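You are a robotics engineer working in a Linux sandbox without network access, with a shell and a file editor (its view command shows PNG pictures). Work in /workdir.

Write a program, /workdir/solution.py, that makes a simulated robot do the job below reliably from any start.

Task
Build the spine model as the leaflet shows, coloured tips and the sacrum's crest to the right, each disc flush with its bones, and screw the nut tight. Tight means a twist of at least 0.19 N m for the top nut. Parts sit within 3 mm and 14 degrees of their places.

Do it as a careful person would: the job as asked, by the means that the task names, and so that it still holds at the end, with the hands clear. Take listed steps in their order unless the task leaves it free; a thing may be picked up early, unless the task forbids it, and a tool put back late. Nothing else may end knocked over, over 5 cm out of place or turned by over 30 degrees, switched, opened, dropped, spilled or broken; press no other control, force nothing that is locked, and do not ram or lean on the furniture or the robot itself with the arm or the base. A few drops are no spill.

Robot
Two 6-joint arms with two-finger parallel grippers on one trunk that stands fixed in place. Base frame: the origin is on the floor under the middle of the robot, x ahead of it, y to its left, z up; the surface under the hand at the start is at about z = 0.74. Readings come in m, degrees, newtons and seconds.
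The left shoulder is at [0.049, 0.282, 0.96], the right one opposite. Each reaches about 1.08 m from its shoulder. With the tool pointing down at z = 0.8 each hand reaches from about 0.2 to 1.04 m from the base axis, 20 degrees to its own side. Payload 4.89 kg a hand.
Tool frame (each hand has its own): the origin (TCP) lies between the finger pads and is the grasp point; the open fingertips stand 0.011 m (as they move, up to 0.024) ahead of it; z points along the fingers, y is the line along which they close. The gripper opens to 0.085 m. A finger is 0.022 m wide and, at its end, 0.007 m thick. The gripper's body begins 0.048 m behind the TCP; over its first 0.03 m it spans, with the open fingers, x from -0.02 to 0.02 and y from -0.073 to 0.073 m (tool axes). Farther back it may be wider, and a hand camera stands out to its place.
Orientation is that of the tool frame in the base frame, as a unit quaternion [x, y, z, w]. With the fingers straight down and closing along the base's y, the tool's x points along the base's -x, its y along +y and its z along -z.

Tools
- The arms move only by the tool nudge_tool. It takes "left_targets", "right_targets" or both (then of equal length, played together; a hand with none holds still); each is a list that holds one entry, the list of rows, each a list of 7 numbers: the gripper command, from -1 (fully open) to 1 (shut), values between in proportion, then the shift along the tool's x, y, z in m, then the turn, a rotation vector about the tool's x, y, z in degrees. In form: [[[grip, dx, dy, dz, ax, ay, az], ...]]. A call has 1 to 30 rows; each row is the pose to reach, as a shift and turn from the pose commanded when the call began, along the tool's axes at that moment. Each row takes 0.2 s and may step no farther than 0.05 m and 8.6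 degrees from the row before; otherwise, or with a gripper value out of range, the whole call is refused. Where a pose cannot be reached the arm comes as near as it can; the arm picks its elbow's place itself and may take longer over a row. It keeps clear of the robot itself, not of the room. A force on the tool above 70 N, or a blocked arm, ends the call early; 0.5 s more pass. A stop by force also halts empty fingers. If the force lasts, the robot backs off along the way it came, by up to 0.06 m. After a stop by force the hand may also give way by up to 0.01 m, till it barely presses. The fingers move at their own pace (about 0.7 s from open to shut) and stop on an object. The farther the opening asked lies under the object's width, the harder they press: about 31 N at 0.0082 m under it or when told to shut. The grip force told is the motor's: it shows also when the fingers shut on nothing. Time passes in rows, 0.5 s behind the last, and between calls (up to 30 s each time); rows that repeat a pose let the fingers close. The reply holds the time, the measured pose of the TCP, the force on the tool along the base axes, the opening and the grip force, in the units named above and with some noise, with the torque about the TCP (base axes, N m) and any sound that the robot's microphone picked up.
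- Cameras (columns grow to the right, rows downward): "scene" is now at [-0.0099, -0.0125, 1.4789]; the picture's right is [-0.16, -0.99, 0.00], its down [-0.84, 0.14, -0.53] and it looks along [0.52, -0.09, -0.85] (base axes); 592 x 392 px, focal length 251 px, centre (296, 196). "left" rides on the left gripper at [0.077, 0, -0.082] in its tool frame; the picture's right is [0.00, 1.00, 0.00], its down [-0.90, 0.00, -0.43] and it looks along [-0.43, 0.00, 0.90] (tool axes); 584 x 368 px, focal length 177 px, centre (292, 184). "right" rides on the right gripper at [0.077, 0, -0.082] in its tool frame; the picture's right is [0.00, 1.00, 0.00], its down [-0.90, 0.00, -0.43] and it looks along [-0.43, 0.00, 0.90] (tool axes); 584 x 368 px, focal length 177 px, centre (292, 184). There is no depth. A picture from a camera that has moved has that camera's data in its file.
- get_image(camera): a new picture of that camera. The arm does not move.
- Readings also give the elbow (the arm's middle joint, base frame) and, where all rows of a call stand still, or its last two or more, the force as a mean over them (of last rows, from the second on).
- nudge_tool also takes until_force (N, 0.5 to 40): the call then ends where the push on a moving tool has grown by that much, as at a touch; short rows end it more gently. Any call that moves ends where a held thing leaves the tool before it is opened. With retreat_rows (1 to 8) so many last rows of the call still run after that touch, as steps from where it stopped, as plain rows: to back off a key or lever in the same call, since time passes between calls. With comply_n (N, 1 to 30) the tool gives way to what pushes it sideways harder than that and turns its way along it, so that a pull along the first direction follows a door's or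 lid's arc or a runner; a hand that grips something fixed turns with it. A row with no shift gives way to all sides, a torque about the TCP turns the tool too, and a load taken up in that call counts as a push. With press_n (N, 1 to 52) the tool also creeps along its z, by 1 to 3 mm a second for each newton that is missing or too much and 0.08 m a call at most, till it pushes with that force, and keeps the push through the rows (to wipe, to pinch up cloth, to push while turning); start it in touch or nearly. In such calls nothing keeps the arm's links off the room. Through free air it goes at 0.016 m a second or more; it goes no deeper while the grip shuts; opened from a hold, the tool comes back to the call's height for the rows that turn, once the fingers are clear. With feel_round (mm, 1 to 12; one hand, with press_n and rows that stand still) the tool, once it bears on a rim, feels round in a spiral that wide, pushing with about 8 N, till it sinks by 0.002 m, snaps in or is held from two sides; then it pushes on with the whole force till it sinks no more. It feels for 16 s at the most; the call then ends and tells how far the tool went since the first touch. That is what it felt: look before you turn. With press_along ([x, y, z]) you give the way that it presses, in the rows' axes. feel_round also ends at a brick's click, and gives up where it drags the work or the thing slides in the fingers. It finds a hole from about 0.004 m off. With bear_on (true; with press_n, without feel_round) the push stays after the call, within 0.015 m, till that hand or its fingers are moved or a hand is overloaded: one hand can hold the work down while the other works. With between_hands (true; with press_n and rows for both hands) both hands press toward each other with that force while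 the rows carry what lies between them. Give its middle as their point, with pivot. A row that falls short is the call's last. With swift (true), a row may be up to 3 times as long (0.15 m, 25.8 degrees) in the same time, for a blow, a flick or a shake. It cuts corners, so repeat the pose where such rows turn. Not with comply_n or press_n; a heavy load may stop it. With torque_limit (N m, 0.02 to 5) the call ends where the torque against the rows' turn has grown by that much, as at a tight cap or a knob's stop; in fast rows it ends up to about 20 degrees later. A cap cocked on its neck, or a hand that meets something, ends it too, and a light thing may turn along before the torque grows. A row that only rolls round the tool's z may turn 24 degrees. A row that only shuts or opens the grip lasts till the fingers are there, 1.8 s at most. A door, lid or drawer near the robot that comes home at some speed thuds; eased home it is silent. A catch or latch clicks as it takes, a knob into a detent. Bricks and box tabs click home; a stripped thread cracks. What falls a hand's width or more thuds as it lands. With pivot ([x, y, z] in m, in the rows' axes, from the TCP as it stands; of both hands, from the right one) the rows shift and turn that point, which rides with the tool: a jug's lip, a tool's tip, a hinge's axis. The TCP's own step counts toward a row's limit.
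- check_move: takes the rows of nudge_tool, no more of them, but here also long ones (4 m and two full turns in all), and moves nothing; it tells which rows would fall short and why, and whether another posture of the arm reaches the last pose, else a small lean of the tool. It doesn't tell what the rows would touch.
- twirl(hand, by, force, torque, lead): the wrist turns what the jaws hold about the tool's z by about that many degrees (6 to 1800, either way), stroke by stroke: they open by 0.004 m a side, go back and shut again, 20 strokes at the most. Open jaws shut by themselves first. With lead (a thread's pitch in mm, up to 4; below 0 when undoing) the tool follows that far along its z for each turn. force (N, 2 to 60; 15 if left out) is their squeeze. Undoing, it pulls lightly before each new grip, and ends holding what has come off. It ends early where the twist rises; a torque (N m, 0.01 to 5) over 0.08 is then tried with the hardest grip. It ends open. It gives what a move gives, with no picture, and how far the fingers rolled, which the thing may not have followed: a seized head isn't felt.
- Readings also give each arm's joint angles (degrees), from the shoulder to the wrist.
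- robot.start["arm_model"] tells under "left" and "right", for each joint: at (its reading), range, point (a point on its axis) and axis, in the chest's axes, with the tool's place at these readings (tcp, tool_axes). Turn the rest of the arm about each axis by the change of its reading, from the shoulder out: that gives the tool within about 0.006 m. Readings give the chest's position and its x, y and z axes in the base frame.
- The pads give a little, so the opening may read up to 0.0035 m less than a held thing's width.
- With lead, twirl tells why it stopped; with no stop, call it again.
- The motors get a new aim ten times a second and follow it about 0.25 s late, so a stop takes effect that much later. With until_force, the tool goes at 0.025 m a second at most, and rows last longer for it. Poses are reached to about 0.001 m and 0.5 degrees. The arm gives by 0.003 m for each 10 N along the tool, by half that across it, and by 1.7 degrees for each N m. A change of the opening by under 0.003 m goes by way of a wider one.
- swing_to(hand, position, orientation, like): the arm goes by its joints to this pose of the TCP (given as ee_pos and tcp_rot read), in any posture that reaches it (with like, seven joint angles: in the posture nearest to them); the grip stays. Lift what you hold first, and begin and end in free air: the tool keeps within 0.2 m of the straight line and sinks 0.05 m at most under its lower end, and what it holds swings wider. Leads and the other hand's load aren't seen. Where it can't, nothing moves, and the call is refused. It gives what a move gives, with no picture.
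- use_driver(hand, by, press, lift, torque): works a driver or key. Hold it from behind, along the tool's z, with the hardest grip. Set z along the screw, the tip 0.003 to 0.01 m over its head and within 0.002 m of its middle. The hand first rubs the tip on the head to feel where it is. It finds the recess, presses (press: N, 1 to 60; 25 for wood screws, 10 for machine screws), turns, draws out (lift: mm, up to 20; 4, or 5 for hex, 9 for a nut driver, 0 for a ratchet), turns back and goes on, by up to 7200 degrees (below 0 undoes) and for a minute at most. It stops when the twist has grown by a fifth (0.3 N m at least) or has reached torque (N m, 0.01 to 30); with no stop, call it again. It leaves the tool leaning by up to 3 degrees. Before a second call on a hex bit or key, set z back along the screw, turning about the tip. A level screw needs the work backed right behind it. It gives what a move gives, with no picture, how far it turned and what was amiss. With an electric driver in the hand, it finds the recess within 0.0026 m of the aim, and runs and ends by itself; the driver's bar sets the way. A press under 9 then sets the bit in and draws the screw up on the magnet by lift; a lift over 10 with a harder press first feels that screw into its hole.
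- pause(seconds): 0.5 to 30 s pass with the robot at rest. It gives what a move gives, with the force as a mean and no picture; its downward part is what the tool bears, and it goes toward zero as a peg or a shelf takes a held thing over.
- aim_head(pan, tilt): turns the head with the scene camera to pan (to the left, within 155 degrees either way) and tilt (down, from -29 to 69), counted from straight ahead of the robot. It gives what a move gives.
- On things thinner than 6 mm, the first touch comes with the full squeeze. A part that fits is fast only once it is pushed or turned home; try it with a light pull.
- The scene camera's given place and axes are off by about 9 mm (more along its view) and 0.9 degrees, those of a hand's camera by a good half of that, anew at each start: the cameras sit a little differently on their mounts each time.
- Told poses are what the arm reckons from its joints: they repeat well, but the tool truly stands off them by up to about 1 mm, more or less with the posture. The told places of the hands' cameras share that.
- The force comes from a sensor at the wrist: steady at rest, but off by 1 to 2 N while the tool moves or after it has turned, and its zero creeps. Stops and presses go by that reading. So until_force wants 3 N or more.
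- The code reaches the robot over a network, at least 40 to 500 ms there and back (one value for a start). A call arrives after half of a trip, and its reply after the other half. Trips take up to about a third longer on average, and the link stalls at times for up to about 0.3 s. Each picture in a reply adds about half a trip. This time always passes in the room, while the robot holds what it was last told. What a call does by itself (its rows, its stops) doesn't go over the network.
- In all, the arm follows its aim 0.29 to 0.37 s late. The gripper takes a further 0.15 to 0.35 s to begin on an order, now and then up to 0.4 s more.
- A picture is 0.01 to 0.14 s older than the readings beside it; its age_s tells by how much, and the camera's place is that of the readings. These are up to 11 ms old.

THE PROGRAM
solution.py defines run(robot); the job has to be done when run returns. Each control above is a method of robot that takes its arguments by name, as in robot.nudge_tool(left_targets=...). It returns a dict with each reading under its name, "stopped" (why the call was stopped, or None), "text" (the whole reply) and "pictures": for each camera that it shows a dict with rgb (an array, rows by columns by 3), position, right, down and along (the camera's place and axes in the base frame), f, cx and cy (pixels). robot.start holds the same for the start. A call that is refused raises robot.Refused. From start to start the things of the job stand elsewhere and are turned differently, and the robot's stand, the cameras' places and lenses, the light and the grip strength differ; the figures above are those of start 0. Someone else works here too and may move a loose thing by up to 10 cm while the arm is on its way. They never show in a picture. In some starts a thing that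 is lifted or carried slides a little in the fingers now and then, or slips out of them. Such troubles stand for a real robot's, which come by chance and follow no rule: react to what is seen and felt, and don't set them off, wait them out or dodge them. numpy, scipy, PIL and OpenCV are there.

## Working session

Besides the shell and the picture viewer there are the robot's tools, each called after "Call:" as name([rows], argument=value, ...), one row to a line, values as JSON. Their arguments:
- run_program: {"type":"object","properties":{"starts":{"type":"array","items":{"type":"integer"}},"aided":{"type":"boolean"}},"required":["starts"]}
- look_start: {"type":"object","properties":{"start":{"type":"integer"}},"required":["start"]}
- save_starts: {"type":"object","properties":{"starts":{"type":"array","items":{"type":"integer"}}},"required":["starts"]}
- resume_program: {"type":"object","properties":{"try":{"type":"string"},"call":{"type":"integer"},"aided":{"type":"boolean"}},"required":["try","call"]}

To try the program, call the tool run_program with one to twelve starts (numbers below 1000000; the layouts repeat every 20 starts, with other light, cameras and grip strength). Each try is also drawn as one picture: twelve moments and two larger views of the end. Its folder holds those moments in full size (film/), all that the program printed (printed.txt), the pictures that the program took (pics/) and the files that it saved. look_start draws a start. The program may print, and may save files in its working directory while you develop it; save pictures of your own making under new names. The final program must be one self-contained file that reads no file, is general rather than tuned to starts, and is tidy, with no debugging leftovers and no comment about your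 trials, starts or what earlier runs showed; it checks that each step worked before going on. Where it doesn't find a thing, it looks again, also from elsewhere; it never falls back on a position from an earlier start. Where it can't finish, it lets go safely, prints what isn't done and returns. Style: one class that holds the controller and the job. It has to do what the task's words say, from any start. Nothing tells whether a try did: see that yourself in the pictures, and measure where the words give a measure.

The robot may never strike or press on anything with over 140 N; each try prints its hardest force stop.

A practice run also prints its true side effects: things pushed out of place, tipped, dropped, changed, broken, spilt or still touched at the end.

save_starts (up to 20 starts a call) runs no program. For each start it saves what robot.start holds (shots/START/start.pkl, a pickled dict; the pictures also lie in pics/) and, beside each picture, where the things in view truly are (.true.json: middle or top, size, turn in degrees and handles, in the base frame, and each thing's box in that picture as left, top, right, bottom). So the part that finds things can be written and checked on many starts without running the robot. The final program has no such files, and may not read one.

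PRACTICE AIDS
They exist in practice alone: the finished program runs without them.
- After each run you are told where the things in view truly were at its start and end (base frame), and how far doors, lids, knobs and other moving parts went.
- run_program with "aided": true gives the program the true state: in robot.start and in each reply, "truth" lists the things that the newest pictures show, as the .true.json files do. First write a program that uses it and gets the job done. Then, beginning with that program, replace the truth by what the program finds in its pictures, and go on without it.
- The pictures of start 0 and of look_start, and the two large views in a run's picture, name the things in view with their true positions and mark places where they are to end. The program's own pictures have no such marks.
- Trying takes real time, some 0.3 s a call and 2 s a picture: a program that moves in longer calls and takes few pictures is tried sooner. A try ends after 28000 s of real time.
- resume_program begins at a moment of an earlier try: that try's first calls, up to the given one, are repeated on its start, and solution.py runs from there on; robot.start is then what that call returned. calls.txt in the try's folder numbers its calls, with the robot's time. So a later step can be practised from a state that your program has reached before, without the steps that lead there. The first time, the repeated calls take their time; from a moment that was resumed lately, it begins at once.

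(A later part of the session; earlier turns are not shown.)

```bash
cd /workdir && cat src/c_vision.py src/d_search.py
```

```text
# ------------------------------------------------------------------------------------ vision

# Hue and its spread in degrees, least and most saturation.
PAINTS = {"mat": (150, 25, 0.11, 0.25), "teal": (188, 12, 0.3, 0.6), "bone": (48, 22, 0.13, 0.33),
          "brass": (45, 10, 0.58, 1), "red": (3, 10, 0.42, 1), "orange": (27, 8, 0.5, 1),
          "yellow": (51, 8, 0.5, 1), "green": (131, 15, 0.4, 1), "blue": (220, 12, 0.45, 1),
          "white": (0, 1000, 0, 0.05)}
MAT_TINT = np.array([0.856, 1.0, 0.93])


def likeness(rgb, colour):
    """How well white-balanced pixels match a paint, from 0 to 1."""
    hue, spread, least, most = PAINTS[colour]
    h, s, v = cv2.split(cv2.cvtColor(np.maximum(rgb, 0), cv2.COLOR_RGB2HSV))
    off = (((h - hue + 180) % 360 - 180) / spread) ** 4
    off += (np.maximum(least - s, 0) / (0.3 * least + 1e-6)) ** 2
    off += (np.maximum(s - most, 0) / 0.06) ** 2
    return np.exp(-np.minimum(off, 30)) * np.clip(v / 15 - 1, 0, 1)


def eye(view):
    return view.told @ view.mount.pose


def project(view, points):
    """Pixels and camera coordinates of points in the base frame."""
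    seen = apply(inverse(eye(view)), points)
    return seen[..., :2] / np.maximum(seen[..., 2:], MM) * view.focal + view.centre, seen


def sample(image, pixels, kind=cv2.INTER_LINEAR):
    return cv2.remap(image, np.float32(pixels), None, kind)


def framed(view, pixels, margin=4):
    rows, columns = view.rgb.shape[:2]
    return ((pixels > margin) & (pixels < [columns - 1 - margin, rows - 1 - margin])).all(-1)


def unhidden(view, points, thing=None):
    """Which points no box of the view's screens hides: the hand's, and other things' than this one."""
    free = np.ones(len(points), bool)
    for shape, pose, boxes in view.screens:
        if thing and shape is thing.shape and length((pose_in(view, thing) - pose)[:3, 3]) < 0.03:
            continue
        origin = apply(inverse(pose), eye(view)[:3, 3])
        rays = apply(inverse(pose), points) - origin + 1e-9
        steps = (boxes - origin)[:, :, None] / rays
        enter, leave = steps.min(1).max(-1), steps.max(1).min(-1)
        free &= ~((0 < enter) & (enter < leave) & ((leave if shape else enter) < 1)).any(0)
    return free


def pose_in(view, thing):
    return view.tool @ thing.pose if thing.held else thing.pose


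def outline(view, thing, coarse=False):
    """Points of the thing's visible outline and marks, with their normals in the picture.

    A coarse outline keeps to the first layer."""
    shape, spacing = thing.shape, 6.0 if thing.shape is BOARD else 2.0
    points = apply(pose_in(view, thing), shape.vertices)
    pixels, seen = project(view, points)
    ahead = seen[:, 2] > 0.02
    if not (ahead & framed(view, pixels)).any():
        return None
    found = []
    for layer in shape.layers[:1 if coarse else None] + [shape.marks]:
        loops = []
        for piece in layer:
            index = piece.index
            if layer is shape.marks:
                a, b, c = seen[index[np.arange(3) * len(index) // 3]]
                normal = np.cross(b - a, c - a)
                if -normal @ a > (0.4 if piece.colour == "hole" else 0) * length(normal) * length(a):
                    loops.append((piece.colour, index[::-1]))
            elif ahead[index].all():
                hull = cv2.convexHull(np.float32(pixels[index]), returnPoints=False)
                loops.append((piece.colour, index[hull[:, 0]]))
        if not loops:
            continue
        first = np.concatenate([loop for _, loop in loops])
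        second = np.concatenate([np.roll(loop, -1) for _, loop in loops])
        colours = np.concatenate([[colour] * len(loop) for colour, loop in loops])
        sides = pixels[second] - pixels[first]
        sizes = length(sides) * (ahead[first] & ahead[second])
        ends = np.cumsum(sizes)
        marks = np.arange(spacing / 2, ends[-1], spacing)
        side = np.searchsorted(ends, marks)
        share = 1 - ((ends[side] - marks) / sizes[side])[:, None]
        first, second = first[side], second[side]
        spots = pixels[first] + sides[side] * share
        normals = sides[side, ::-1] / sizes[side, None] * [1, -1]
        share = share * seen[first, 2:] / (share * seen[first, 2:] + (1 - share) * seen[second, 2:])
        places = points[first] * (1 - share) + points[second] * share
        keep = framed(view, spots)
        if layer is not shape.marks and keep.any():
            corner = spots[keep].min(0) - 4
            mask = np.zeros(np.int32((spots[keep].max(0) + 4 - corner) * 3)[::-1], np.uint8)
            for _, loop in loops:
                cv2.fillConvexPoly(mask, np.int32((pixels[loop] - corner) * 48), 1, shift=4)
            for step in (0.5, 2.5):
                column, row = np.int32((spots + normals * step - corner)[keep] * 3 + 0.5).T
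                keep[keep] = mask[row, column] == 0
        keep[keep] = unhidden(view, places[keep], thing)
        found.append((places[keep], spots[keep], normals[keep], colours[side][keep]))
    if sum(len(places) for places, *_ in found) < 8:
        return None
    places, spots, normals, colours = map(np.concatenate, zip(*found))
    return Record(places=places, spots=spots, normals=normals, colours=colours)


def find_edges(view, line, reach):
    """The offset in pixels from each outline point to the best edge near it, and its weight."""
    steps = np.arange(-reach - 2, reach + 2.01, 0.25)
    across = line.spots[:, None] + line.normals[:, None] * steps[:, None]
    along = line.normals[:, None, ::-1] * [1, -1]
    profile = sum(sample(view.rgb, across + along * k, cv2.INTER_CUBIC) for k in (-0.7, 0, 0.7)) / 3
    bright = profile.max(2)
    contrast = length(profile[:, 10:-4] - profile[:, 4:-10]) / (bright[:, 7:-7] + 30)
    suits = np.ones_like(contrast)
    for colour in set(line.colours) - {"any"}:
        rows = line.colours == colour
        if colour == "hole":
            suits[rows] = np.clip(3 - 3 * bright[rows, :-14] / (bright[rows, 14:].clip(0) + 1), 0, 1)
        else:
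            like = likeness(profile[rows], colour)
            suits[rows] = (0.3 + 0.7 * like[:, :-14]) * (1 - 0.6 * like[:, 14:])
    peaks = (contrast[:, 1:-1] >= contrast[:, 2:]) & (contrast[:, 1:-1] >= contrast[:, :-2])
    merit = (contrast ** 2 / (contrast ** 2 + 0.12 ** 2) * suits)[:, 1:-1] * peaks
    steps = steps[8:-8]
    best = (merit * np.sqrt(contrast[:, 1:-1]) * np.exp(-0.5 * (steps / reach) ** 2)).argmax(1)
    rows = np.arange(len(best))
    before, peak, after = (contrast[rows, best + k] for k in range(3))
    fine = np.clip((before - after) / np.minimum(before - 2 * peak + after, -1e-9), -1, 1)
    return steps[best] + fine / 8, merit[rows, best]


def fit(views, freedoms, reaches=(4, 3, 2, 1.5, 1.5)):
    """Moves things and camera mounts till the outlines meet the edges in the pictures.

    Each freedom is (thing or mount, how far it may be off along and about its own axes in mm and
    degrees)."""
    stiffness = 1 / np.concatenate([np.array(spread, float) for _, spread in freedoms]) ** 2
    moved = np.zeros(len(stiffness))
    slots = {id(item): np.arange(6 * k, 6 * k + 6) for k, (item, _) in enumerate(freedoms)}
    things = [item for item, _ in freedoms if hasattr(item, "shape")]
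    for reach in reaches:
        matrix, pull = np.diag(stiffness), -stiffness * moved
        for view, thing in product(views, things):
            line = outline(view, thing, coarse=reach > 4)
            if line is None:
                continue
            offsets, weights = find_edges(view, line, reach)
            weights = weights / (1 + (4 * offsets / reach) ** 2) / 0.7 ** 2
            seen = project(view, line.places)[1]
            slope = np.c_[line.normals, -(line.normals * seen[:, :2]).sum(1) / seen[:, 2]]
            slope *= view.focal / seen[:, 2:]
            own = inverse(pose_in(view, thing)) @ eye(view)
            blocks = [(thing, slope @ own[:3, :3].T, apply(own, seen))]
            if id(view.mount) in slots:
                blocks.append((view.mount, -slope, seen))
            rates = np.hstack([np.c_[g * MM, np.radians(np.cross(arm, g))] for _, g, arm in blocks])
            slot = np.concatenate([slots[id(item)] for item, _, _ in blocks])
            matrix[np.ix_(slot, slot)] += rates.T * weights @ rates
            pull[slot] += rates.T @ (weights * offsets)
        change = np.linalg.solve(matrix, pull)
        moved += change
        for item, _ in freedoms:
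            step = change[slots[id(item)]]
            item.pose = item.pose @ at(spin(step[3:]), step[:3] * MM)


def support(views, thing):
    """How much of the thing's outline and hole lies on edges, and how many points of it are seen."""
    rim, hole = [], []
    for view in views:
        line = outline(view, thing)
        if line is not None:
            offsets, weights = find_edges(view, line, 3)
            votes = np.minimum(weights * 2, 1) * np.exp(-(offsets / 1.2) ** 2)
            rim.extend(votes[line.colours != "hole"])
            hole.extend(votes[line.colours == "hole"])
    weight = 0.3 * len(rim) / max(len(hole), 8)
    return (sum(rim) + weight * sum(hole)) / max(len(rim) + weight * len(hole), 1), len(rim)


def thing_at(shape, pose):
    return Record(shape=shape, pose=pose, held=False)


def read_at(view, image, points):
    """An image's values where points show in the view, and which of them the hand leaves in sight."""
    pixels, seen = project(view, points)
    shown = sample(view.sight, pixels) * (seen[..., 2] > 0.02)
    return sample(image, pixels) * shown, shown


def painted(views, colour, points):
    """How well points match a paint, on average over the views that show them."""
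    total, count = 0.0, 0.3
    for view in views:
        if colour not in view.maps:
            view.maps[colour] = likeness(cv2.GaussianBlur(view.rgb, (0, 0), 0.7), colour)
        values, shown = read_at(view, view.maps[colour], points)
        total, count = total + values, count + shown
    return np.float32(total / count)


def paint_match(views, shape, poses):
    """How well the shape's colours show at each of many poses."""
    scores = [painted(views, colour, probes @ poses[:, :3, :3].swapaxes(1, 2) + poses[:, None, :3, 3])
              for colour, probes in shape.probes.items()]
    return np.prod([score.mean(1) for score in scores], axis=0) ** (1 / len(scores))


def develop(view):
    view.rgb = np.float32(view.raw * (1.0 if view.mount.gain is None else view.mount.gain))
    view.maps = {}


def balance(views, board=None):
    """Sets one camera's white balance by the mat, or without a board by the table's brightest parts."""
    if board:
        points = apply(board.pose, grid(*(np.arange(0.03 - half, half - 0.03, 0.01) for half in BOARD_HALF), [0]))
    else:
        points = grid(np.arange(0.2, 1, 0.01), np.arange(-0.7, 0.7, 0.01), [TABLE_HEIGHT])
    colours = []
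    for view in views:
        channels = [read_at(view, channel, points[:, :, 0]) for channel in cv2.split(cv2.blur(np.float32(view.raw), (3, 3)))]
        colours.extend(np.stack([values[shown > 0.99] + 1 for values, shown in channels], 1))
    if not colours:
        return
    colours = np.array(colours)
    if not board:
        colours = colours[colours.min(1) >= np.percentile(colours.min(1), 88)]
    for view in views:
        view.mount.gain = (MAT_TINT if board else 1) / np.median(colours / colours[:, 1:2], axis=0)
        develop(view)


def overlap(part, other):
    """Whether the middle of one thing lies well inside the other."""
    middle = apply(inverse(other.pose) @ part.pose, part.shape.skin.mean(0))
    return length(middle - other.shape.skin.mean(0)) < 0.02


def find_board(views):
    """The pose at which the green mat fills most of the board's oblong, and that share."""
    step, best = 0.005, (0.0, None)
    plan = grid(np.arange(0, 1.2, step), np.arange(-0.9, 0.9, step), [TABLE_HEIGHT + BOARD_THICKNESS])
    for yaw in range(-24, 25, 3):
        points = apply(turn("z", yaw), plan[:, :, 0])
        cover = cv2.blur(painted(views, "mat", points), np.int32(2 * BOARD_HALF[::-1] / step))
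        cover = cv2.GaussianBlur(cover, (0, 0), 2)
        peak = np.unravel_index(cover.argmax(), cover.shape)
        if cover[peak] > best[0]:
            best = cover[peak], at(turn("z", yaw), points[peak])
    return best


def find_leaflet(views, board, aside):
    """Points on a leaflet that leans behind the board: on the plane where the views' print agrees."""
    greys = [np.log(view.rgb.mean(2) + 5) for view in views]
    prints = [np.tanh(8 * (cv2.GaussianBlur(grey, (0, 0), 1.2) - cv2.GaussianBlur(grey, (0, 0), 3)))
              for grey in greys]

    def agreement(pose, half):
        patch = apply(pose, grid([0], np.arange(-half, half, 0.004), np.arange(0.01, 0.2, 0.004))[0])
        seen = [read_at(view, image, patch)[0] for view, image in zip(views, prints)]
        return (sum(seen) ** 2 - sum(image ** 2 for image in seen)).sum()

    planes = (board.pose @ shift(x, aside, -BOARD_THICKNESS) @ turn("z", yaw) @ turn("y", 25)
              for x, yaw in product(np.arange(0.16, 0.31, 0.004), range(-15, 16, 3)))
    plane = max(planes, key=lambda pose: agreement(pose, 0.11))
    plane = max((plane @ shift(0, y, 0) for y in np.arange(-0.15, 0.15, 0.01)), key=lambda pose: agreement(pose, 0.2))
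    return apply(plane, points_of([0], np.linspace(-0.24, 0.24, 33), np.arange(0, 0.3, 0.014)))


def spot(views, shape, board, rests, least=0.4):
    """Rough poses of the shape: one for each likely blob of its telling colour."""
    step, chance = 0.003, np.random.default_rng(0)
    cue = shape.probes[shape.cue]
    middle, size = cue.mean(0), cue.std(0)[:2].mean() / step
    plan = apply(board.pose, grid(np.arange(-0.3, 0.33, step), np.arange(-0.55, 0.45, step), [0])[:, :, 0])
    for rest in rests:
        points = plan + UP * (apply(rest, middle)[2] - apply(rest, shape.vertices)[:, 2].min())
        cover = painted(views, shape.cue, points)
        blobs = cv2.GaussianBlur(cover, (0, 0), size) - cv2.GaussianBlur(cover, (0, 0), 2.5 * size)
        peaks = (blobs == cv2.dilate(blobs, np.ones((9, 9)))) & (blobs > 0.06)
        for place in points[peaks][np.argsort(-blobs[peaks])[:8]]:
            poses = np.array([at(turn("z", yaw) @ rest, place) for yaw in range(0, 360, 10)])
            for scale in (1, 1, 0.7, 0.5, 0.3, 0):
                scores = paint_match(views, shape, poses @ shift(-middle))
                best = poses[scores.argmax()]
                if scores.max() < 0.25:
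                    break
                noise = chance.normal(size=(120, 6)) * scale * [4, 4, 2, 4, 4, 8]
                noise[0] = 0
                poses = np.array([at(spin(n[3:]) @ best, best[:3, 3] + n[:3] * MM) for n in noise])
            if scores.max() > least:
                yield best @ shift(-middle)


FREE, FLAT = (5, 5, 5, 10, 10, 10), (8, 8, 0.1, 0.05, 0.05, 10)


def measure(views, shape, rough, board):
    """Fits the shape from a rough pose, both lying flat and tilted, and keeps the better fit."""
    flat = levelled(rough, board.pose[2, 3])
    middle = shift(shape.probes[shape.cue].mean(0))
    tries = [(flat, FLAT)] if tilt_of(rough) < 40 else []
    if shape in (SACRUM, STAND):
        tries.append((flat @ middle @ turn("z", 180) @ inverse(middle), FLAT))
    fits = []

    def attempt(pose, spread):
        thing = thing_at(shape, pose)
        fit(views, [(thing, spread)], (8, 8, 6, 5, 5, 2, 1.5) if shape is STAND else (5, 4, 3, 3, 2, 1.5))
        thing.score = support(views, thing)[0] + (0.03 if spread is FLAT else 0)
        fits.append(thing)

    for pose, spread in tries:
        attempt(pose, spread)
    if shape is not STAND:
        for pose in [rough] + [thing.pose for thing in fits]:
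            attempt(pose, FREE)
    return max(fits, key=lambda thing: thing.score)
```

```bash
cd /workdir && sed -n 1,420p src/e_builder.py
```

```text
# --------------------------------------------------------------------------------------- job

# Heading, lean and the lens's place over the board for the left hand; the right one mirrors them.
SURVEY = [(180, 12, (0, 0.15, 0.42)), (180, 0, (-0.12, 0.17, 0.24)), (90, -15, (-0.1, 0.36, 0.24)),
          (180, 15, (0.08, 0.2, 0.27)), (-90, 30, (0.06, 0.3, 0.25)), (-75, 45, (0.1, 0.14, 0.3))]
DETOURS = [[], [(0.45, 0.2, 1.15)], [(0.32, 0.3, 1.05)], [(0.55, 0.45, 1.2)]]
SAFE_HEIGHT = 1.09
HOVER = 0.07
LONGEST_SLIDE = 0.045
NUT_TORQUE, NUT_PITCH = 0.27, 1.0
SEEN = 0.45


class SpineBuilder:
    """A step that fails raises RuntimeError; the part is then put down or found, and tried anew."""

    def __init__(self, robot):
        self.robot = robot
        self.state = robot.start
        self.aim = {hand: self.told(hand) for hand in SIDES}
        self.opening = dict.fromkeys(SIDES, WIDE_OPEN)
        self.mounts = {camera: Record(pose=np.eye(4), gain=None) for camera in (*SIDES, "scene")}
        self.board = self.stand = None
        self.fixtures, self.loose, self.stack = [], [], []
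        self.hand = "right"
        self.load = None
        self.failed = []

    # ---- moving

    def told(self, hand):
        pose = shift(self.state[hand + "_ee_pos"])
        pose[:3, :3] = Rotation.from_quat(self.state[hand + "_tcp_rot"]).as_matrix()
        return pose

    @property
    def tool(self):
        return self.aim[self.hand]

    @property
    def width(self):
        return self.state[self.hand + "_grip_width"]

    def rest(self):
        """Lets the arm come to a stand, and takes out part of what it is off its aim."""
        self.state = self.robot.pause(seconds=0.5)
        self.aim[self.hand] = shift(0.2 * (self.told(self.hand) - self.tool)[:3, 3]) @ self.tool

    def rows(self, poses):
        rows, before = [], np.zeros(3)
        for pose in poses:
            step = inverse(self.tool) @ pose
            twist = turn_of(step)
            if length(twist - before) > 180:
                twist *= 1 - 360 / length(twist)
            rows.append(np.r_[1 - 2 * self.opening[self.hand] / WIDE_OPEN, step[:3, 3], twist].tolist())
            before = twist
        return {self.hand + "_targets": [rows]}

    def follow(self, poses, force=None):
        """Runs through the poses; with a force, tells whether a touch ended the move."""
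        guard, count = ({"until_force": force}, 30) if force else ({}, 20)
        for first in range(0, len(poses), count):
            chunk = poses[first:first + count]
            self.state = self.robot.nudge_tool(**self.rows(chunk), **guard)
            stop = self.state["stopped"]
            short = length((self.told(self.hand) - chunk[-1])[:3, 3]) > 0.012
            self.aim[self.hand] = self.told(self.hand) if stop else chunk[-1]
            if self.load and self.width < self.load.width / 2:
                raise RuntimeError(f"the {self.load.shape.name} has left the fingers")
            if stop and force:
                return True
            if stop or short:
                raise RuntimeError(stop or "the arm fell short")
        return False

    def glide(self, goal, pace=0.025, force=None):
        start = self.tool
        way, twist = goal[:3, 3] - start[:3, 3], turn_of(inverse(start) @ goal)
        count = int(max(length(way) / pace, length(twist) / 6)) + 1
        return self.follow([shift(way * share) @ start @ spin(twist * share)
                            for share in np.arange(1, count + 1) / count], force)

        self.opening[self.hand] = min(opening, WIDE_OPEN)
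        self.follow([self.tool])

    def rise(self, height=SAFE_HEIGHT):
        self.glide(lifted(self.hand, self.tool, height))

    def routes(self, goal):
        """Ways to the goal, from the direct one to ones that rise, go round and come down again."""
        hand, start = self.hand, self.tool
        for detour, height, straight in product(DETOURS, (0, 0.9, 0.98, 1.06, 1.12, 1.2), (True, False)):
            stops = [lifted(hand, start, height), *(mirrored(hand, at(DOWN, place)) for place in detour),
                     lifted(hand, goal, height)]
            legs = [np.linspace(start, stops[0], 40), *(sweep(hand, *ends, straight) for ends in zip(stops, stops[1:])),
                    np.linspace(stops[-1], goal, 40)]
            yield [pose for leg in legs for pose in paced(leg)]

    def travel(self, goal):
        """Takes the hand and its load to the goal by the first way that keeps clear of everything."""
        hand, points = self.hand, self.obstacles(self.hand)
        width = max(self.width, self.opening[hand])
        ends = [(pose, self.gap(hand, pose, width, points, self.load)) for pose in (self.tool, goal)]

        def clear(pose):
            need = min(0.03, *(0.7 * gap + 0.25 * apart(pose, end) for end, gap in ends))
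            return self.gap(hand, pose, width, points, self.load) >= min(need, 1.5 * need) - MM

        for route in self.routes(goal):
            joints = [joints_for(hand, pose, slack=4) for pose in [self.tool] + route]
            if any(angles is None for angles in joints) or abs(np.diff(joints, axis=0)).max(initial=0) > 40:
                continue
            if all(map(clear, route)) and self.reaches(route):
                self.follow(route)
                return
        raise RuntimeError("no clear way for the arm")

    def reaches(self, poses):
        """Asks the robot whether its own body is in the way."""
        poses = poses[::-1][::len(poses) // 30 + 1][::-1]
        return not poses or "fall short" not in self.robot.check_move(**self.rows(poses))["text"]

    def park(self):
        self.travel(PARKED[self.hand])

    def use(self, hand):
        if hand != self.hand:
            self.park()
            self.hand = hand

    # ---- room

    def obstacles(self, hand, but=None):
        """Points on everything that the arm has to keep off."""
        clouds = [apply(thing.pose, thing.shape.skin) for thing in self.things() if thing is not but]
        return np.concatenate([parked_arm("left" if hand == "right" else "right"), *self.fixtures, *clouds])

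    def things(self):
        return [thing for thing in (self.stand, *self.stack, *self.loose) if thing]

    def floor(self, points):
        on_board = (abs(apply(inverse(self.board.pose), points)[:, :2]) < BOARD_HALF + MM).all(1)
        return self.board.pose[2, 3] - BOARD_THICKNESS * ~on_board

    def gap(self, hand, tool, width, points, load=None):
        """The least distance from the points to the arm, the hand and its load."""
        joints = joints_for(hand, tool, slack=4)
        if joints is None:
            return -1.0
        links = posture(hand, joints)[1]
        near = apply(inverse(tool), points)
        near = near[(abs(near - [0.02, 0, -0.06]) < [0.115, 0.11, 0.175 if load else 0.12]).all(1)]
        gaps = [link_gap(links, points[points[:, 2] > links[..., 2].min() - 0.1]),
                box_gap(hand_boxes(round(width, 3)), near), box_gap(CAMERA_BOX, apply(inverse(CAMERA), near))]
        if load:
            gaps.append(box_gap(load.shape.boxes, apply(inverse(load.pose), near)))
        return min(gaps)

    # ---- seeing

    def view_of(self, camera, picture):
        told = shift(picture["position"])
        told[:3, :3] = Rotation.from_matrix(np.c_[picture["right"], picture["down"], picture["along"]]).as_matrix()
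        view = Record(raw=picture["rgb"], told=told, mount=self.mounts[camera], focal=picture["f"], screens=[],
                      centre=np.array([picture["cx"], picture["cy"]]) - 0.5, tool=self.told(self.hand))
        if camera in SIDES:
            view.screens.append((None, view.tool, hand_boxes(round(self.width, 3))[:9]))
        rows, columns = view.raw.shape[:2]
        rays = (grid(np.arange(2, rows, 4), np.arange(2, columns, 4))[..., ::-1] - view.centre) / view.focal
        shown = unhidden(view, apply(eye(view), np.insert(rays, 2, 1, axis=2).reshape(-1, 3)))
        view.sight = cv2.resize(np.float32(shown).reshape(rays.shape[:2]), (columns, rows))
        view.screens += [(thing.shape, pose_in(view, thing), thing.shape.boxes)
                         for thing in (*self.things(), self.load) if thing]
        develop(view)
        return view

    def look(self):
        self.rest()
        return self.view_of(self.hand, self.robot.get_image(camera=self.hand)["pictures"][self.hand])

    def look_from(self, places):
        """A view from each (heading, lean, place of the lens) that the hand in use can get to."""
        views = []
        self.opening[self.hand] = WIDE_OPEN
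        for heading, lean, place in places:
            with suppress(RuntimeError):
                self.travel(shift(place) @ leaning(heading, lean) @ shift(-LENS))
                views.append(self.look())
        return views

    def look_round(self, offset=(0, 0, 0)):
        """Views of the whole board from both hands; they keep above the rod while it is not known."""
        views, stand = [], self.stand
        if not stand:
            self.rise()
        for hand in sorted(SIDES, key=lambda name: name != self.hand):
            self.use(hand)
            side = SIDES[hand]
            for heading, lean, place in SURVEY:
                place = apply(self.board.pose, np.add(place, offset) * [1, side, 1])
                if not self.stand:
                    place[2] = max(place[2], SAFE_HEIGHT + 0.09)
                views += self.look_from([(heading * side, lean, place)])
                if views and self.mounts[hand].gain is None:
                    balance(views[-1:], self.board)
                if views and not self.stand:
                    self.stand = next((thing_at(STAND, levelled(pose, self.board.pose[2, 3]))
                                       for pose in spot(views, STAND, self.board, [np.eye(4)], 0.6)), None)
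        self.stand = stand
        if len(views) < 3:
            raise RuntimeError("the hands cannot look over the board")
        return views

    def locate_board(self):
        for head in (None, (0, 55), (25, 50), (-25, 50)):
            if head:
                self.robot.aim_head(pan=head[0], tilt=head[1])
            view = self.view_of("scene", self.robot.get_image(camera="scene")["pictures"]["scene"])
            balance([view])
            share, pose = find_board([view])
            if share > 0.25:
                self.board = thing_at(BOARD, pose)
                return
        raise RuntimeError("the kit's board is not in sight")

    def survey(self):
        """Finds the board, the stand and the parts, and from them how the hand cameras sit."""
        for self.hand in SIDES:
            self.rise()
            self.park()
        self.locate_board()
        views = self.look_round()
        self.board.pose = find_board(views)[1]
        for hand in SIDES:
            balance([view for view in views if view.mount is self.mounts[hand]], self.board)
        for view in views:
            del view.screens[1:]
        mounts = [(self.mounts[hand], (5, 5, 5, 0.5, 0.5, 0.5)) for hand in SIDES]
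        fit(views, [(self.board, (10, 10, 2, 0.01, 0.01, 3))] + mounts, (8, 6, 4, 3, 2, 1.5))
        self.fixtures = [find_leaflet(views, self.board, aside) for aside in (0, -0.55)]
        self.fixtures.append(apply(self.board.pose, BOARD_PEG))
        self.identify(views)
        flat = [thing for thing in (self.board, *self.things()) if tilt_of(thing.pose) < 0.5]
        fit(views, [(thing, (3, 3, 3, 0.02, 0.02, 3)) for thing in flat] + mounts, (2, 2, 1.5, 1.5))
        self.board.pose[2, 3] = np.median([thing.pose[2, 3] for thing in flat])
        for thing in self.things():
            thing.pose = measure(views, thing.shape, thing.pose, self.board).pose

    def missing(self):
        wanted = [STAND] + LEAFLET
        for thing in self.things():
            wanted.remove(thing.shape)
        return wanted

    def identify(self, views):
        """Looks in the views for whatever has no known place."""
        for shape in {shape.name: shape for shape in self.missing()}.values():
            found = []
            for rough in spot(views, shape, self.board, [np.eye(4), *shape.rests]):
                if not any(overlap(thing_at(shape, rough), other) for other in self.things()):
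                    found.append(measure(views, shape, rough, self.board))
                if sum(thing.score > 0.68 for thing in found) >= self.missing().count(shape):
                    break
            for thing in sorted(found, key=lambda thing: -thing.score):
                if thing.score > SEEN and shape in self.missing() and not any(overlap(thing, other) for other in self.things()):
                    thing.views = views
                    if shape is STAND:
                        self.place_stand(thing)
                    else:
                        self.loose.append(thing)

    def place_stand(self, stand):
        self.stand = stand
        for part in self.stack:
            part.pose = stand.pose @ part.seat

    def find(self, shape):
        """Looks again, from other places each time, till the stand and such a part are known."""
        for offset in ((0, 0, 0), (-0.04, 0.12, 0.05), (0.04, -0.08, 0.12), None):
            if self.stand and any(part.shape is shape for part in self.loose):
                return
            if offset:
                self.identify(self.look_round(offset))
        raise LookupError(f"the {shape.name if self.stand else 'stand'} is nowhere to be seen")

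    def keep_track(self, view):
        """Forgets the things that the view does not show where they were."""
        gone = []
        for thing in (self.stand, *self.loose):
            score, count = support([view], thing)
            if count > 40 and score < 0.3:
                copy = thing_at(thing.shape, thing.pose)
                fit([view], [(thing, (1, 1, 0.5, 0.05, 0.05, 1))], (3, 2))
                if support([view], thing)[0] < 0.3:
                    gone.append(thing)
                thing.pose = copy.pose
        self.forget(gone)
        if gone:
            self.identify(self.look_round())
            raise RuntimeError(f"the {gone[0].shape.name} is no longer where it was")

    def forget(self, things):
        self.loose = [part for part in self.loose if not any(part is thing for thing in things)]
        if any(self.stand is thing for thing in things):
            self.stand = None

    def check_load(self, views):
        """Measures how the part sits in the fingers, also where it has slid or swung."""
        part, fits = self.load, []
        before = part.pose

        def attempt(pose, spread, reaches, bonus=0.0):
            part.pose = pose
            fit(views, [(part, spread)], reaches)
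            fits.append((support(views, part)[0] + bonus, part.pose))
            return max(score for score, _ in fits) > 0.68

        attempt(before, (2, 2, 1, 0.02, 0.02, 1), (4, 3, 2, 1.5, 1.5), 0.05)
        if not attempt(before, FREE, (6, 4, 3, 2, 1.5)):
            views = views[-1:]
            pivot, fall = shift(0, 0, fingertip(self.width) - 0.006), -self.tool[2, :3]
            sides = {0, *np.round(np.array([-0.5, 0.5]) * (part.width - self.width), 2)}
            for slide, angle, side in product((0, 6, 13, 21, 30), (0, 15, -15, 35, -35, 60, -60), sides):
                swung = shift(fall * slide * MM + [0, side / 2, 0]) @ pivot @ turn("y", angle) @ inverse(pivot)
                if attempt(swung @ before, FREE, (8, 6, 4, 3, 2, 1.5)):
                    break
        score, part.pose = max(fits, key=lambda entry: entry[0])
        part.width = self.width
        if score < 0.5:
            part.pose = before
            raise RuntimeError(f"the {part.shape.name} cannot be made out between the fingers")

    # ---- planning

    def seat(self, yaw):
        """Where the next part belongs, in the stand's frame."""
        return shift(UP * (PLATE_TOP + sum(part.shape.height for part in self.stack))) @ turn("z", yaw)

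    def delivery(self, hand, shape, hold, width, yaws=None):
        """The least height over its seat to which a part so held can be lowered, and the yaw for it."""
        points, options = self.obstacles(hand), [(np.inf, 0, 0)]
        for yaw in yaws or shape.yaws:
            seated = self.stand.pose @ self.seat(yaw) @ hold
            top = ROD_TOP + 0.04 - self.seat(yaw)[2, 3]
            if shape is NUT and tilt_of(seated @ DOWN) > 8:
                continue
            if len(list(self.lookouts(hand, shift(UP * top) @ seated, width, points))) < 2:
                continue
            for lift in [*np.arange(top, 0.007, -0.012), 0.006, 0]:
                tool = shift(UP * lift) @ seated
                joints = joints_for(hand, tool)
                if joints is None or self.gap(hand, tool, width + 0.012, points) < 0.004:
                    break
                if shape is NUT or self.seat(yaw)[2, 3] + lift < SQUARE_TOP - 0.008:
                    options.append((lift, abs(joints[5]), yaw))
        return min(options)[::2]

    def access(self, hand, tool, width, points):
        """The cheapest way down to a grasp on the table: its cost, pose, opening and way up."""
        if tool[2, 2] > -0.5 or abs(tool[2, 1]) > 0.75:
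            return None
        way = UP - tool[:3, 1] * tool[2, 1]
        way /= length(way)
        lifts = [way * step for step in (0, 0.015, 0.035, HOVER)] + [way * HOVER + UP * step for step in (0.06, 0.13)]
        if any(joints_for(hand, shift(lift) @ tool) is None for lift in lifts):
            return None
        options = []
        for spare, cost in ((0.02, 0), (0.013, 0.7), (0.007, 3)):
            corners = apply(tool, np.concatenate([hand_corners(round(w, 3)) for w in (width, width + spare)]))
            sunk = max((self.floor(corners) - corners[:, 2]).max() + 0.7 * MM, 0)
            if sunk > 3 * MM:
                continue
            raised = shift(way * sunk) @ tool
            room = min(self.gap(hand, shift(lift) @ raised, width + spare, points) - min(length(lift) / 6, 0.012) for lift in lifts)
            beside = apply(inverse(self.board.pose), corners)
            cost += 4 * (np.minimum(abs(beside[:, 1]) - BOARD_HALF[1] - 0.05, 0.055) > beside[:, 2].clip(0) ).any()
            if room > -2 * MM:
                cost += 1.5 * sunk / MM + 8 * max(1 - room / 0.01, 0) ** 2
                options.append(Record(cost=cost, hand=hand, tool=raised, opening=width + spare, way=way))
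        return min(options, key=lambda option: option.cost, default=None)

    def deliveries(self, shape):
        """The hands and grips that can take this part down the rod, each with its cost."""
        for hand, grasp in product(SIDES, shape.grips):
            slide = self.delivery(hand, shape, grasp.tool, grasp.width)[0]
            if slide <= LONGEST_SLIDE:
                yield hand, grasp, grasp.cost + max(slide - 0.007, 0) * 100

    def best_pick(self, part, choices):
        points = {hand: self.obstacles(hand, but=part) for hand in SIDES}
        best = Record(cost=np.inf)
        for hand, grasp, cost in sorted(choices, key=lambda choice: choice[2]):
            cost += 0.4 * (hand != self.hand) + 5 * self.failed.count((hand, id(grasp)))
            cost += 5 * max(-SIDES[hand] * part.pose[1, 3] - 0.1, 0)
            tool = part.pose @ grasp.tool
            slope = np.degrees(tool[2, 1] - grasp.tool[2, 1])
            for roll in (0, slope.clip(-10, 10))[:1 + (abs(slope) > 5)]:
                if cost + abs(roll) / 5 < best.cost:
                    pivot = shift(apply(part.pose, grasp.centre))
                    rolled = pivot @ spin(np.cross(UP, tool[:3, 1]) * roll) @ inverse(pivot) @ tool
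                    option = self.access(hand, rolled, grasp.width, points[hand])
                    if option and option.cost + cost + abs(roll) / 5 < best.cost:
                        best = option
                        best.cost, best.part, best.grasp = option.cost + cost + abs(roll) / 5, part, grasp
        return best

    def plan(self, shape):
        """The best pick of such a part: straight for the rod, or else to put it down more handily."""
        choices = list(self.deliveries(shape))
        choices += [(hand, grasp, 6 + grasp.cost + abs(grasp.lean) / 25) for hand, grasp in product(SIDES, shape.grips)]
        pick = min((self.best_pick(part, choices) for part in self.loose if part.shape is shape), key=lambda pick: pick.cost)
        if pick.cost == np.inf:
            raise LookupError(f"no hand can get at the {shape.name}")
        return pick

    def resting_place(self):
        """A free place on the board for the load, from which it is easily taken to the rod."""
        part, hand, points = self.load, self.hand, self.obstacles(self.hand)
```

```bash
cd /workdir && sed -n 420,660p src/e_builder.py; cat src/z_debug.py; cat dev/build.sh; cat dev/ed.py
```

```text
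        part, hand, points = self.load, self.hand, self.obstacles(self.hand)
        middle = part.shape.boxes[0].mean(0) * [1, 1, 0]
        radius = length((part.shape.skin - middle)[:, :2]).max()
        places = apply(self.board.pose, points_of(*(np.arange(0.04 - half, half - 0.039, 0.02) for half in BOARD_HALF), [0]))
        room = cKDTree(points[points[:, 2] < 0.9, :2]).query(places[:, :2])[0] - radius
        choices = list(self.deliveries(part.shape))
        enough = min((cost for *_, cost in choices), default=0) + 2
        best = Record(cost=np.inf)
        while room.max() > 0.004 and best.cost > enough:
            place, cramped = places[room.argmax()], max(0.025 - room.max(), 0) * 100
            room[length(places - place) < 0.035] = 0
            enough += 0.3
            for yaw in range(0, 360, 30):
                pose = at(turn("z", yaw), place) @ shift(-middle)
                option = self.access(hand, pose @ inverse(part.pose), part.width, points)
                if option and option.cost + cramped < best.cost:
                    option.cost += cramped + min(self.best_pick(thing_at(part.shape, pose), choices).cost, 30)
                    option.pose = pose
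                    best = min(best, option, key=lambda entry: entry.cost)
        if best.cost == np.inf:
            raise RuntimeError(f"no free place for the {part.shape.name}")
        return best

    # ---- handling

    def pick_up(self, pick):
        part = pick.part
        self.use(pick.hand)
        self.opening[self.hand] = pick.opening
        planned, views = part.pose, []
        for lift in (pick.way * HOVER + UP * 0.13, pick.way * HOVER):
            self.travel(shift(lift) @ pick.tool)
            views.append(self.look())
            self.keep_track(views[-1])
        part.pose = measure(part.views + views, part.shape, part.pose, self.board).pose
        fit(views[-1:], [(part, (2, 2, 0.3, 0.05, 0.05, 1))], (3, 2, 1.5))
        if support(views[-1:], part)[0] < SEEN:
            self.forget([part])
            raise RuntimeError(f"the {part.shape.name} does not lie as expected")
        change = inverse(planned) @ part.pose
        if length(change[:3, 3]) > 0.004 or length(turn_of(change)) > 6:
            part.views = part.views + views
            raise RuntimeError(f"the {part.shape.name} lies differently from what was planned for")
        self.failed.append((pick.hand, id(pick.grasp)))
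        tool = part.pose @ inverse(planned) @ pick.tool
        self.glide(shift(pick.way * (part.shape.height - pick.grasp.centre[2] + 0.025)) @ tool)
        self.glide(tool, 0.005, force=6)
        if length(self.tool[:3, 3] - tool[:3, 3]) > 2.5 * MM:
            self.glide(shift(pick.way * HOVER) @ tool)
            self.forget([part])
            raise RuntimeError(f"the hand met something on its way down to the {part.shape.name}")
        self.set_grip(0)
        self.forget([part])
        if abs(self.width - pick.grasp.width) > 0.005:
            raise RuntimeError(f"the fingers shut to {self.width:.3f} m, which is not the {part.shape.name}'s width")
        part.pose, part.held, part.width = inverse(self.told(self.hand)) @ part.pose, True, self.width
        self.load = part
        self.glide(shift(pick.way * 0.015) @ self.tool, 0.008)
        self.glide(shift(pick.way * HOVER) @ tool)

    def let_go(self, opening):
        part, self.load = self.load, None
        part.pose, part.held = self.tool @ part.pose, False
        self.set_grip(opening)
        return part

    def put_down(self):
        place = self.resting_place()
        self.travel(shift(place.way * HOVER) @ place.tool)
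        with suppress(RuntimeError):
            self.check_load([self.look()])
        tool = place.pose @ inverse(self.load.pose)
        self.glide(shift(UP * 0.025) @ tool)
        self.glide(tool, 0.004, force=5)
        part = self.let_go(place.opening)
        self.glide(shift(place.way * HOVER) @ self.tool)
        views = [self.look()]
        found = measure(views, part.shape, part.pose, self.board)
        if found.score > SEEN:
            found.views = views
            self.loose.append(found)

    def over_rod(self, height, yaw):
        """The tool's pose that puts the load's lower end on the rod's axis at this height."""
        return self.stand.pose @ shift(UP * height) @ turn("z", yaw) @ inverse(self.load.pose)

    def lookouts(self, hand, above, width, points):
        """Poses turned like this one from which the camera sees the rod to either side of the load."""
        lens, across = apply(above, LENS), above[:3, 1]
        ahead = np.cross(UP, across) * np.sign(above[2, 0] - 0.2)
        to_tip = apply(self.stand.pose, UP * ROD_TOP) - lens
        for side in (-1, 1):
            poses = (shift(to_tip + to_tip[2] * (aside * side * across + back * ahead - UP)) @ above
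                     for aside, back in ((0.6, 0.5), (0.35, 0.55), (0.6, 0.3)))
            yield from islice((pose for pose in poses if self.gap(hand, pose, width, points) > 0.01), 1)

    def line_up(self, yaw):
        """Measures rod and load with the carrying hand's camera and stops just over the rod's tip."""
        views = []
        poses = self.lookouts(self.hand, self.over_rod(ROD_TOP + 0.018, yaw), self.width, self.obstacles(self.hand))
        for pose in sorted(poses, key=lambda pose: apart(pose, self.tool)):
            self.travel(pose)
            views.append(self.look())
        stand = thing_at(STAND, self.stand.pose)
        fit(views, [(stand, (3, 3, 0.1, 0.1, 0.1, 0.5))], (6, 4, 3, 2, 1.5, 1.5))
        if support(views, stand)[0] < SEEN:
            self.rise()
            self.stand = None
            raise RuntimeError("the stand is not where it was")
        self.place_stand(thing_at(STAND, levelled(stand.pose @ shift(UP * SQUARE_TOP), self.stand.pose[2, 3])))
        self.check_load(views)
        self.glide(self.over_rod(ROD_TOP + 0.018, yaw))
        self.glide(self.over_rod(ROD_TOP + 0.004, yaw), 0.003, force=4)

    def height_on_rod(self):
        return (inverse(self.stand.pose) @ self.tool @ self.load.pose)[2, 3]

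    def feel_past(self, height, yaw, pitch, count):
        """Lowers the load past a step in the rod, trying places on a spiral till nothing resists."""
        part, measured = self.load, self.load.pose
        for index in range(count):
            part.pose = measured @ shift(turn("z", 137.5 * index)[:3, 0] * pitch * np.sqrt(index))
            if not self.follow([self.over_rod(height + step * MM, yaw) for step in (3, *range(3, -9, -1))], force=4):
                return True
        part.pose = measured
        return False

    def thread(self, yaw):
        """Threads the load on the rod, takes it down and leaves it on its seat."""
        part, seat = self.load, self.seat(yaw)
        for twist in (0, 3, -3):
            self.line_up(yaw + twist)
            if self.feel_past(ROD_TOP, yaw + twist, 1.3 * MM, 9):
                self.glide(self.over_rod(SQUARE_TOP + 0.004, yaw + twist), 0.002, force=4)
                if self.feel_past(SQUARE_TOP, yaw + twist, 0.45 * MM, 20):
                    break
            self.glide(shift(UP * (ROD_TOP + 0.018 - self.height_on_rod())) @ self.tool, 0.005)
        else:
            raise RuntimeError(f"the {part.shape.name} does not go on the rod")
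        slide = self.delivery(self.hand, part.shape, inverse(part.pose), part.width, [yaw])[0]
        goal = min(seat[2, 3] + max(slide, 1.5 * MM), self.height_on_rod())
        for _ in range(4):
            if self.height_on_rod() < goal + 2 * MM:
                break
            self.glide(self.over_rod(goal, yaw + twist), 0.005, force=10)
        self.let_go(part.width + 0.012)
        self.rest()
        if not self.is_seated(part.shape):
            raise RuntimeError(f"the {part.shape.name} is not seen on its seat")

    def is_seated(self, shape):
        """Draws the hand back and looks whether the next part is in its place; it then counts as built in."""
        seat = self.stand.pose @ self.seat(0)
        heading = np.degrees(np.arctan2(self.tool[0, 1], -self.tool[1, 1]))
        self.rise(max(self.tool[2, 3] + 0.04, seat[2, 3] + shape.height + 0.04))
        views = []
        for angle in heading + np.array([0, 40, -40]):
            lens = apply(at(turn("z", angle), seat[:3, 3]), np.array([-0.11, 0, shape.height + 0.15]))
            views += self.look_from([(angle, 40, lens)])
            part = thing_at(shape, seat)
            fit(views, [(part, (0.5, 0.5, 2, 0.1, 0.1, 4))])
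            miss = inverse(seat) @ part.pose
            if support(views, part)[0] > SEEN and abs(miss[2, 3]) < 3 * MM and abs(yaw_of(miss)) < 12:
                part.seat = self.seat(yaw_of(miss))
                self.stack.append(part)
                return True
        return False

    def screw_on(self, yaw):
        """Sets the nut on the thread, runs it down and tightens it."""
        seat = self.seat(yaw)[2, 3]
        self.line_up(yaw)
        self.glide(self.over_rod(seat, yaw), 0.0015, force=4)
        if self.height_on_rod() > ROD_TOP - 0.003:
            self.glide(self.over_rod(ROD_TOP + 0.035, yaw), 0.01)
            raise RuntimeError("the nut does not go on the thread")
        nut, self.load = self.load, None
        for _ in range(8):
            self.state = self.robot.twirl(hand=self.hand, by=1800, force=15, torque=NUT_TORQUE, lead=NUT_PITCH)
            stop = self.state["stopped"]
            if stop:
                break
        self.rest()
        self.set_grip(nut.width + 0.02)
        if "torque asked" not in str(stop) or not self.is_seated(NUT):
            raise LookupError("the nut is not tight on the top vertebra")

    # ---- the job

    def advance(self, shape):
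        """One attempt at the next part: it ends on the rod, or on the board ready for a better grip."""
        self.find(shape)
        self.pick_up(self.plan(shape))
        self.check_load([self.look()])
        slide, yaw = self.delivery(self.hand, shape, inverse(self.load.pose), self.load.width)
        if slide > LONGEST_SLIDE + 0.015:
            self.put_down()
        elif shape is NUT:
            self.screw_on(yaw)
        else:
            self.thread(yaw)
        self.failed.pop()

    def make_safe(self):
        """Puts down what the hand still holds and lifts it clear."""
        if self.load and self.width > self.load.width / 2:
            self.put_down()
        else:
            self.load = None
            self.set_grip(max(self.opening[self.hand], self.width + 0.012, 0.03))
            self.rise(min(self.tool[2, 3] + HOVER, SAFE_HEIGHT))

    def build(self):
        self.survey()
        for step, shape in enumerate(LEAFLET):
            for _ in range(9):
                if len(self.stack) > step:
                    break
                try:
                    self.advance(shape)
                except RuntimeError as trouble:
                    print(f"Trying again: {trouble}.")
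                    self.make_safe()
            if len(self.stack) <= step:
                raise LookupError(f"the {shape.name} could not be fitted")

    def run(self):
        try:
            self.build()
            print("The spine model is built and its nut is tight.")
        except (RuntimeError, LookupError, self.robot.Refused) as trouble:
            left = ", ".join(shape.name for shape in LEAFLET[len(self.stack):])
            print(f"Not done, as {trouble}. Still to fit: {left}.")
        with suppress(RuntimeError, self.robot.Refused):
            self.make_safe()
            self.park()


def run(robot):
    SpineBuilder(robot).run()


import pickle, time, traceback
class Recorder:
    def __init__(s, robot):
        s.r = robot; s.Refused = robot.Refused; s.start = robot.start; s.f = open('rec.pkl', 'wb'); s.put('start', {}, robot.start)
    def put(s, name, kw, out):
        out = dict(out)
        out['pictures'] = {c: {**p, 'rgb': cv2.imencode('.png', p['rgb'])[1]} for c, p in out.get('pictures', {}).items()}
        who = [f.name for f in traceback.extract_stack() if f.filename == __file__]
        pickle.dump((name, kw, out, who), s.f); s.f.flush()
    def __getattr__(s, name):
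        def call(**kw):
            try: out = getattr(s.r, name)(**kw)
            except s.r.Refused as e:
                s.put(name, kw, {'refused': str(e)}); raise
            s.put(name, kw, out); return out
        return call
def run(robot):
    try: SpineBuilder(Recorder(robot)).run()
    except Exception: print(traceback.format_exc()[-900:])
#!/bin/bash
cd /workdir; cat src/[a-y]_*.py > dev/spine.py
if [ "$1" = final ]; then cp dev/spine.py solution.py; fi
if [ "$1" = debug ]; then cat dev/spine.py src/z_debug.py > solution.py; fi
def sub(f,*pairs):
    f='/workdir/src/'+[x for x in __import__('os').listdir('/workdir/src') if x.startswith(f+'_')][0]
    s=open(f).read()
    for a,b in zip(pairs[::2],pairs[1::2]):
        if isinstance(a,tuple):
            assert s.count(a[0])==1,(a,s.count(a[0])); i=s.index(a[0]); j=s.index(a[1],i+1); s=s[:i]+b+s[j:]
        else:
            assert s.count(a)==1,(f,a,s.count(a)); s=s.replace(a,b)
    open(f,'w').write(s)
```

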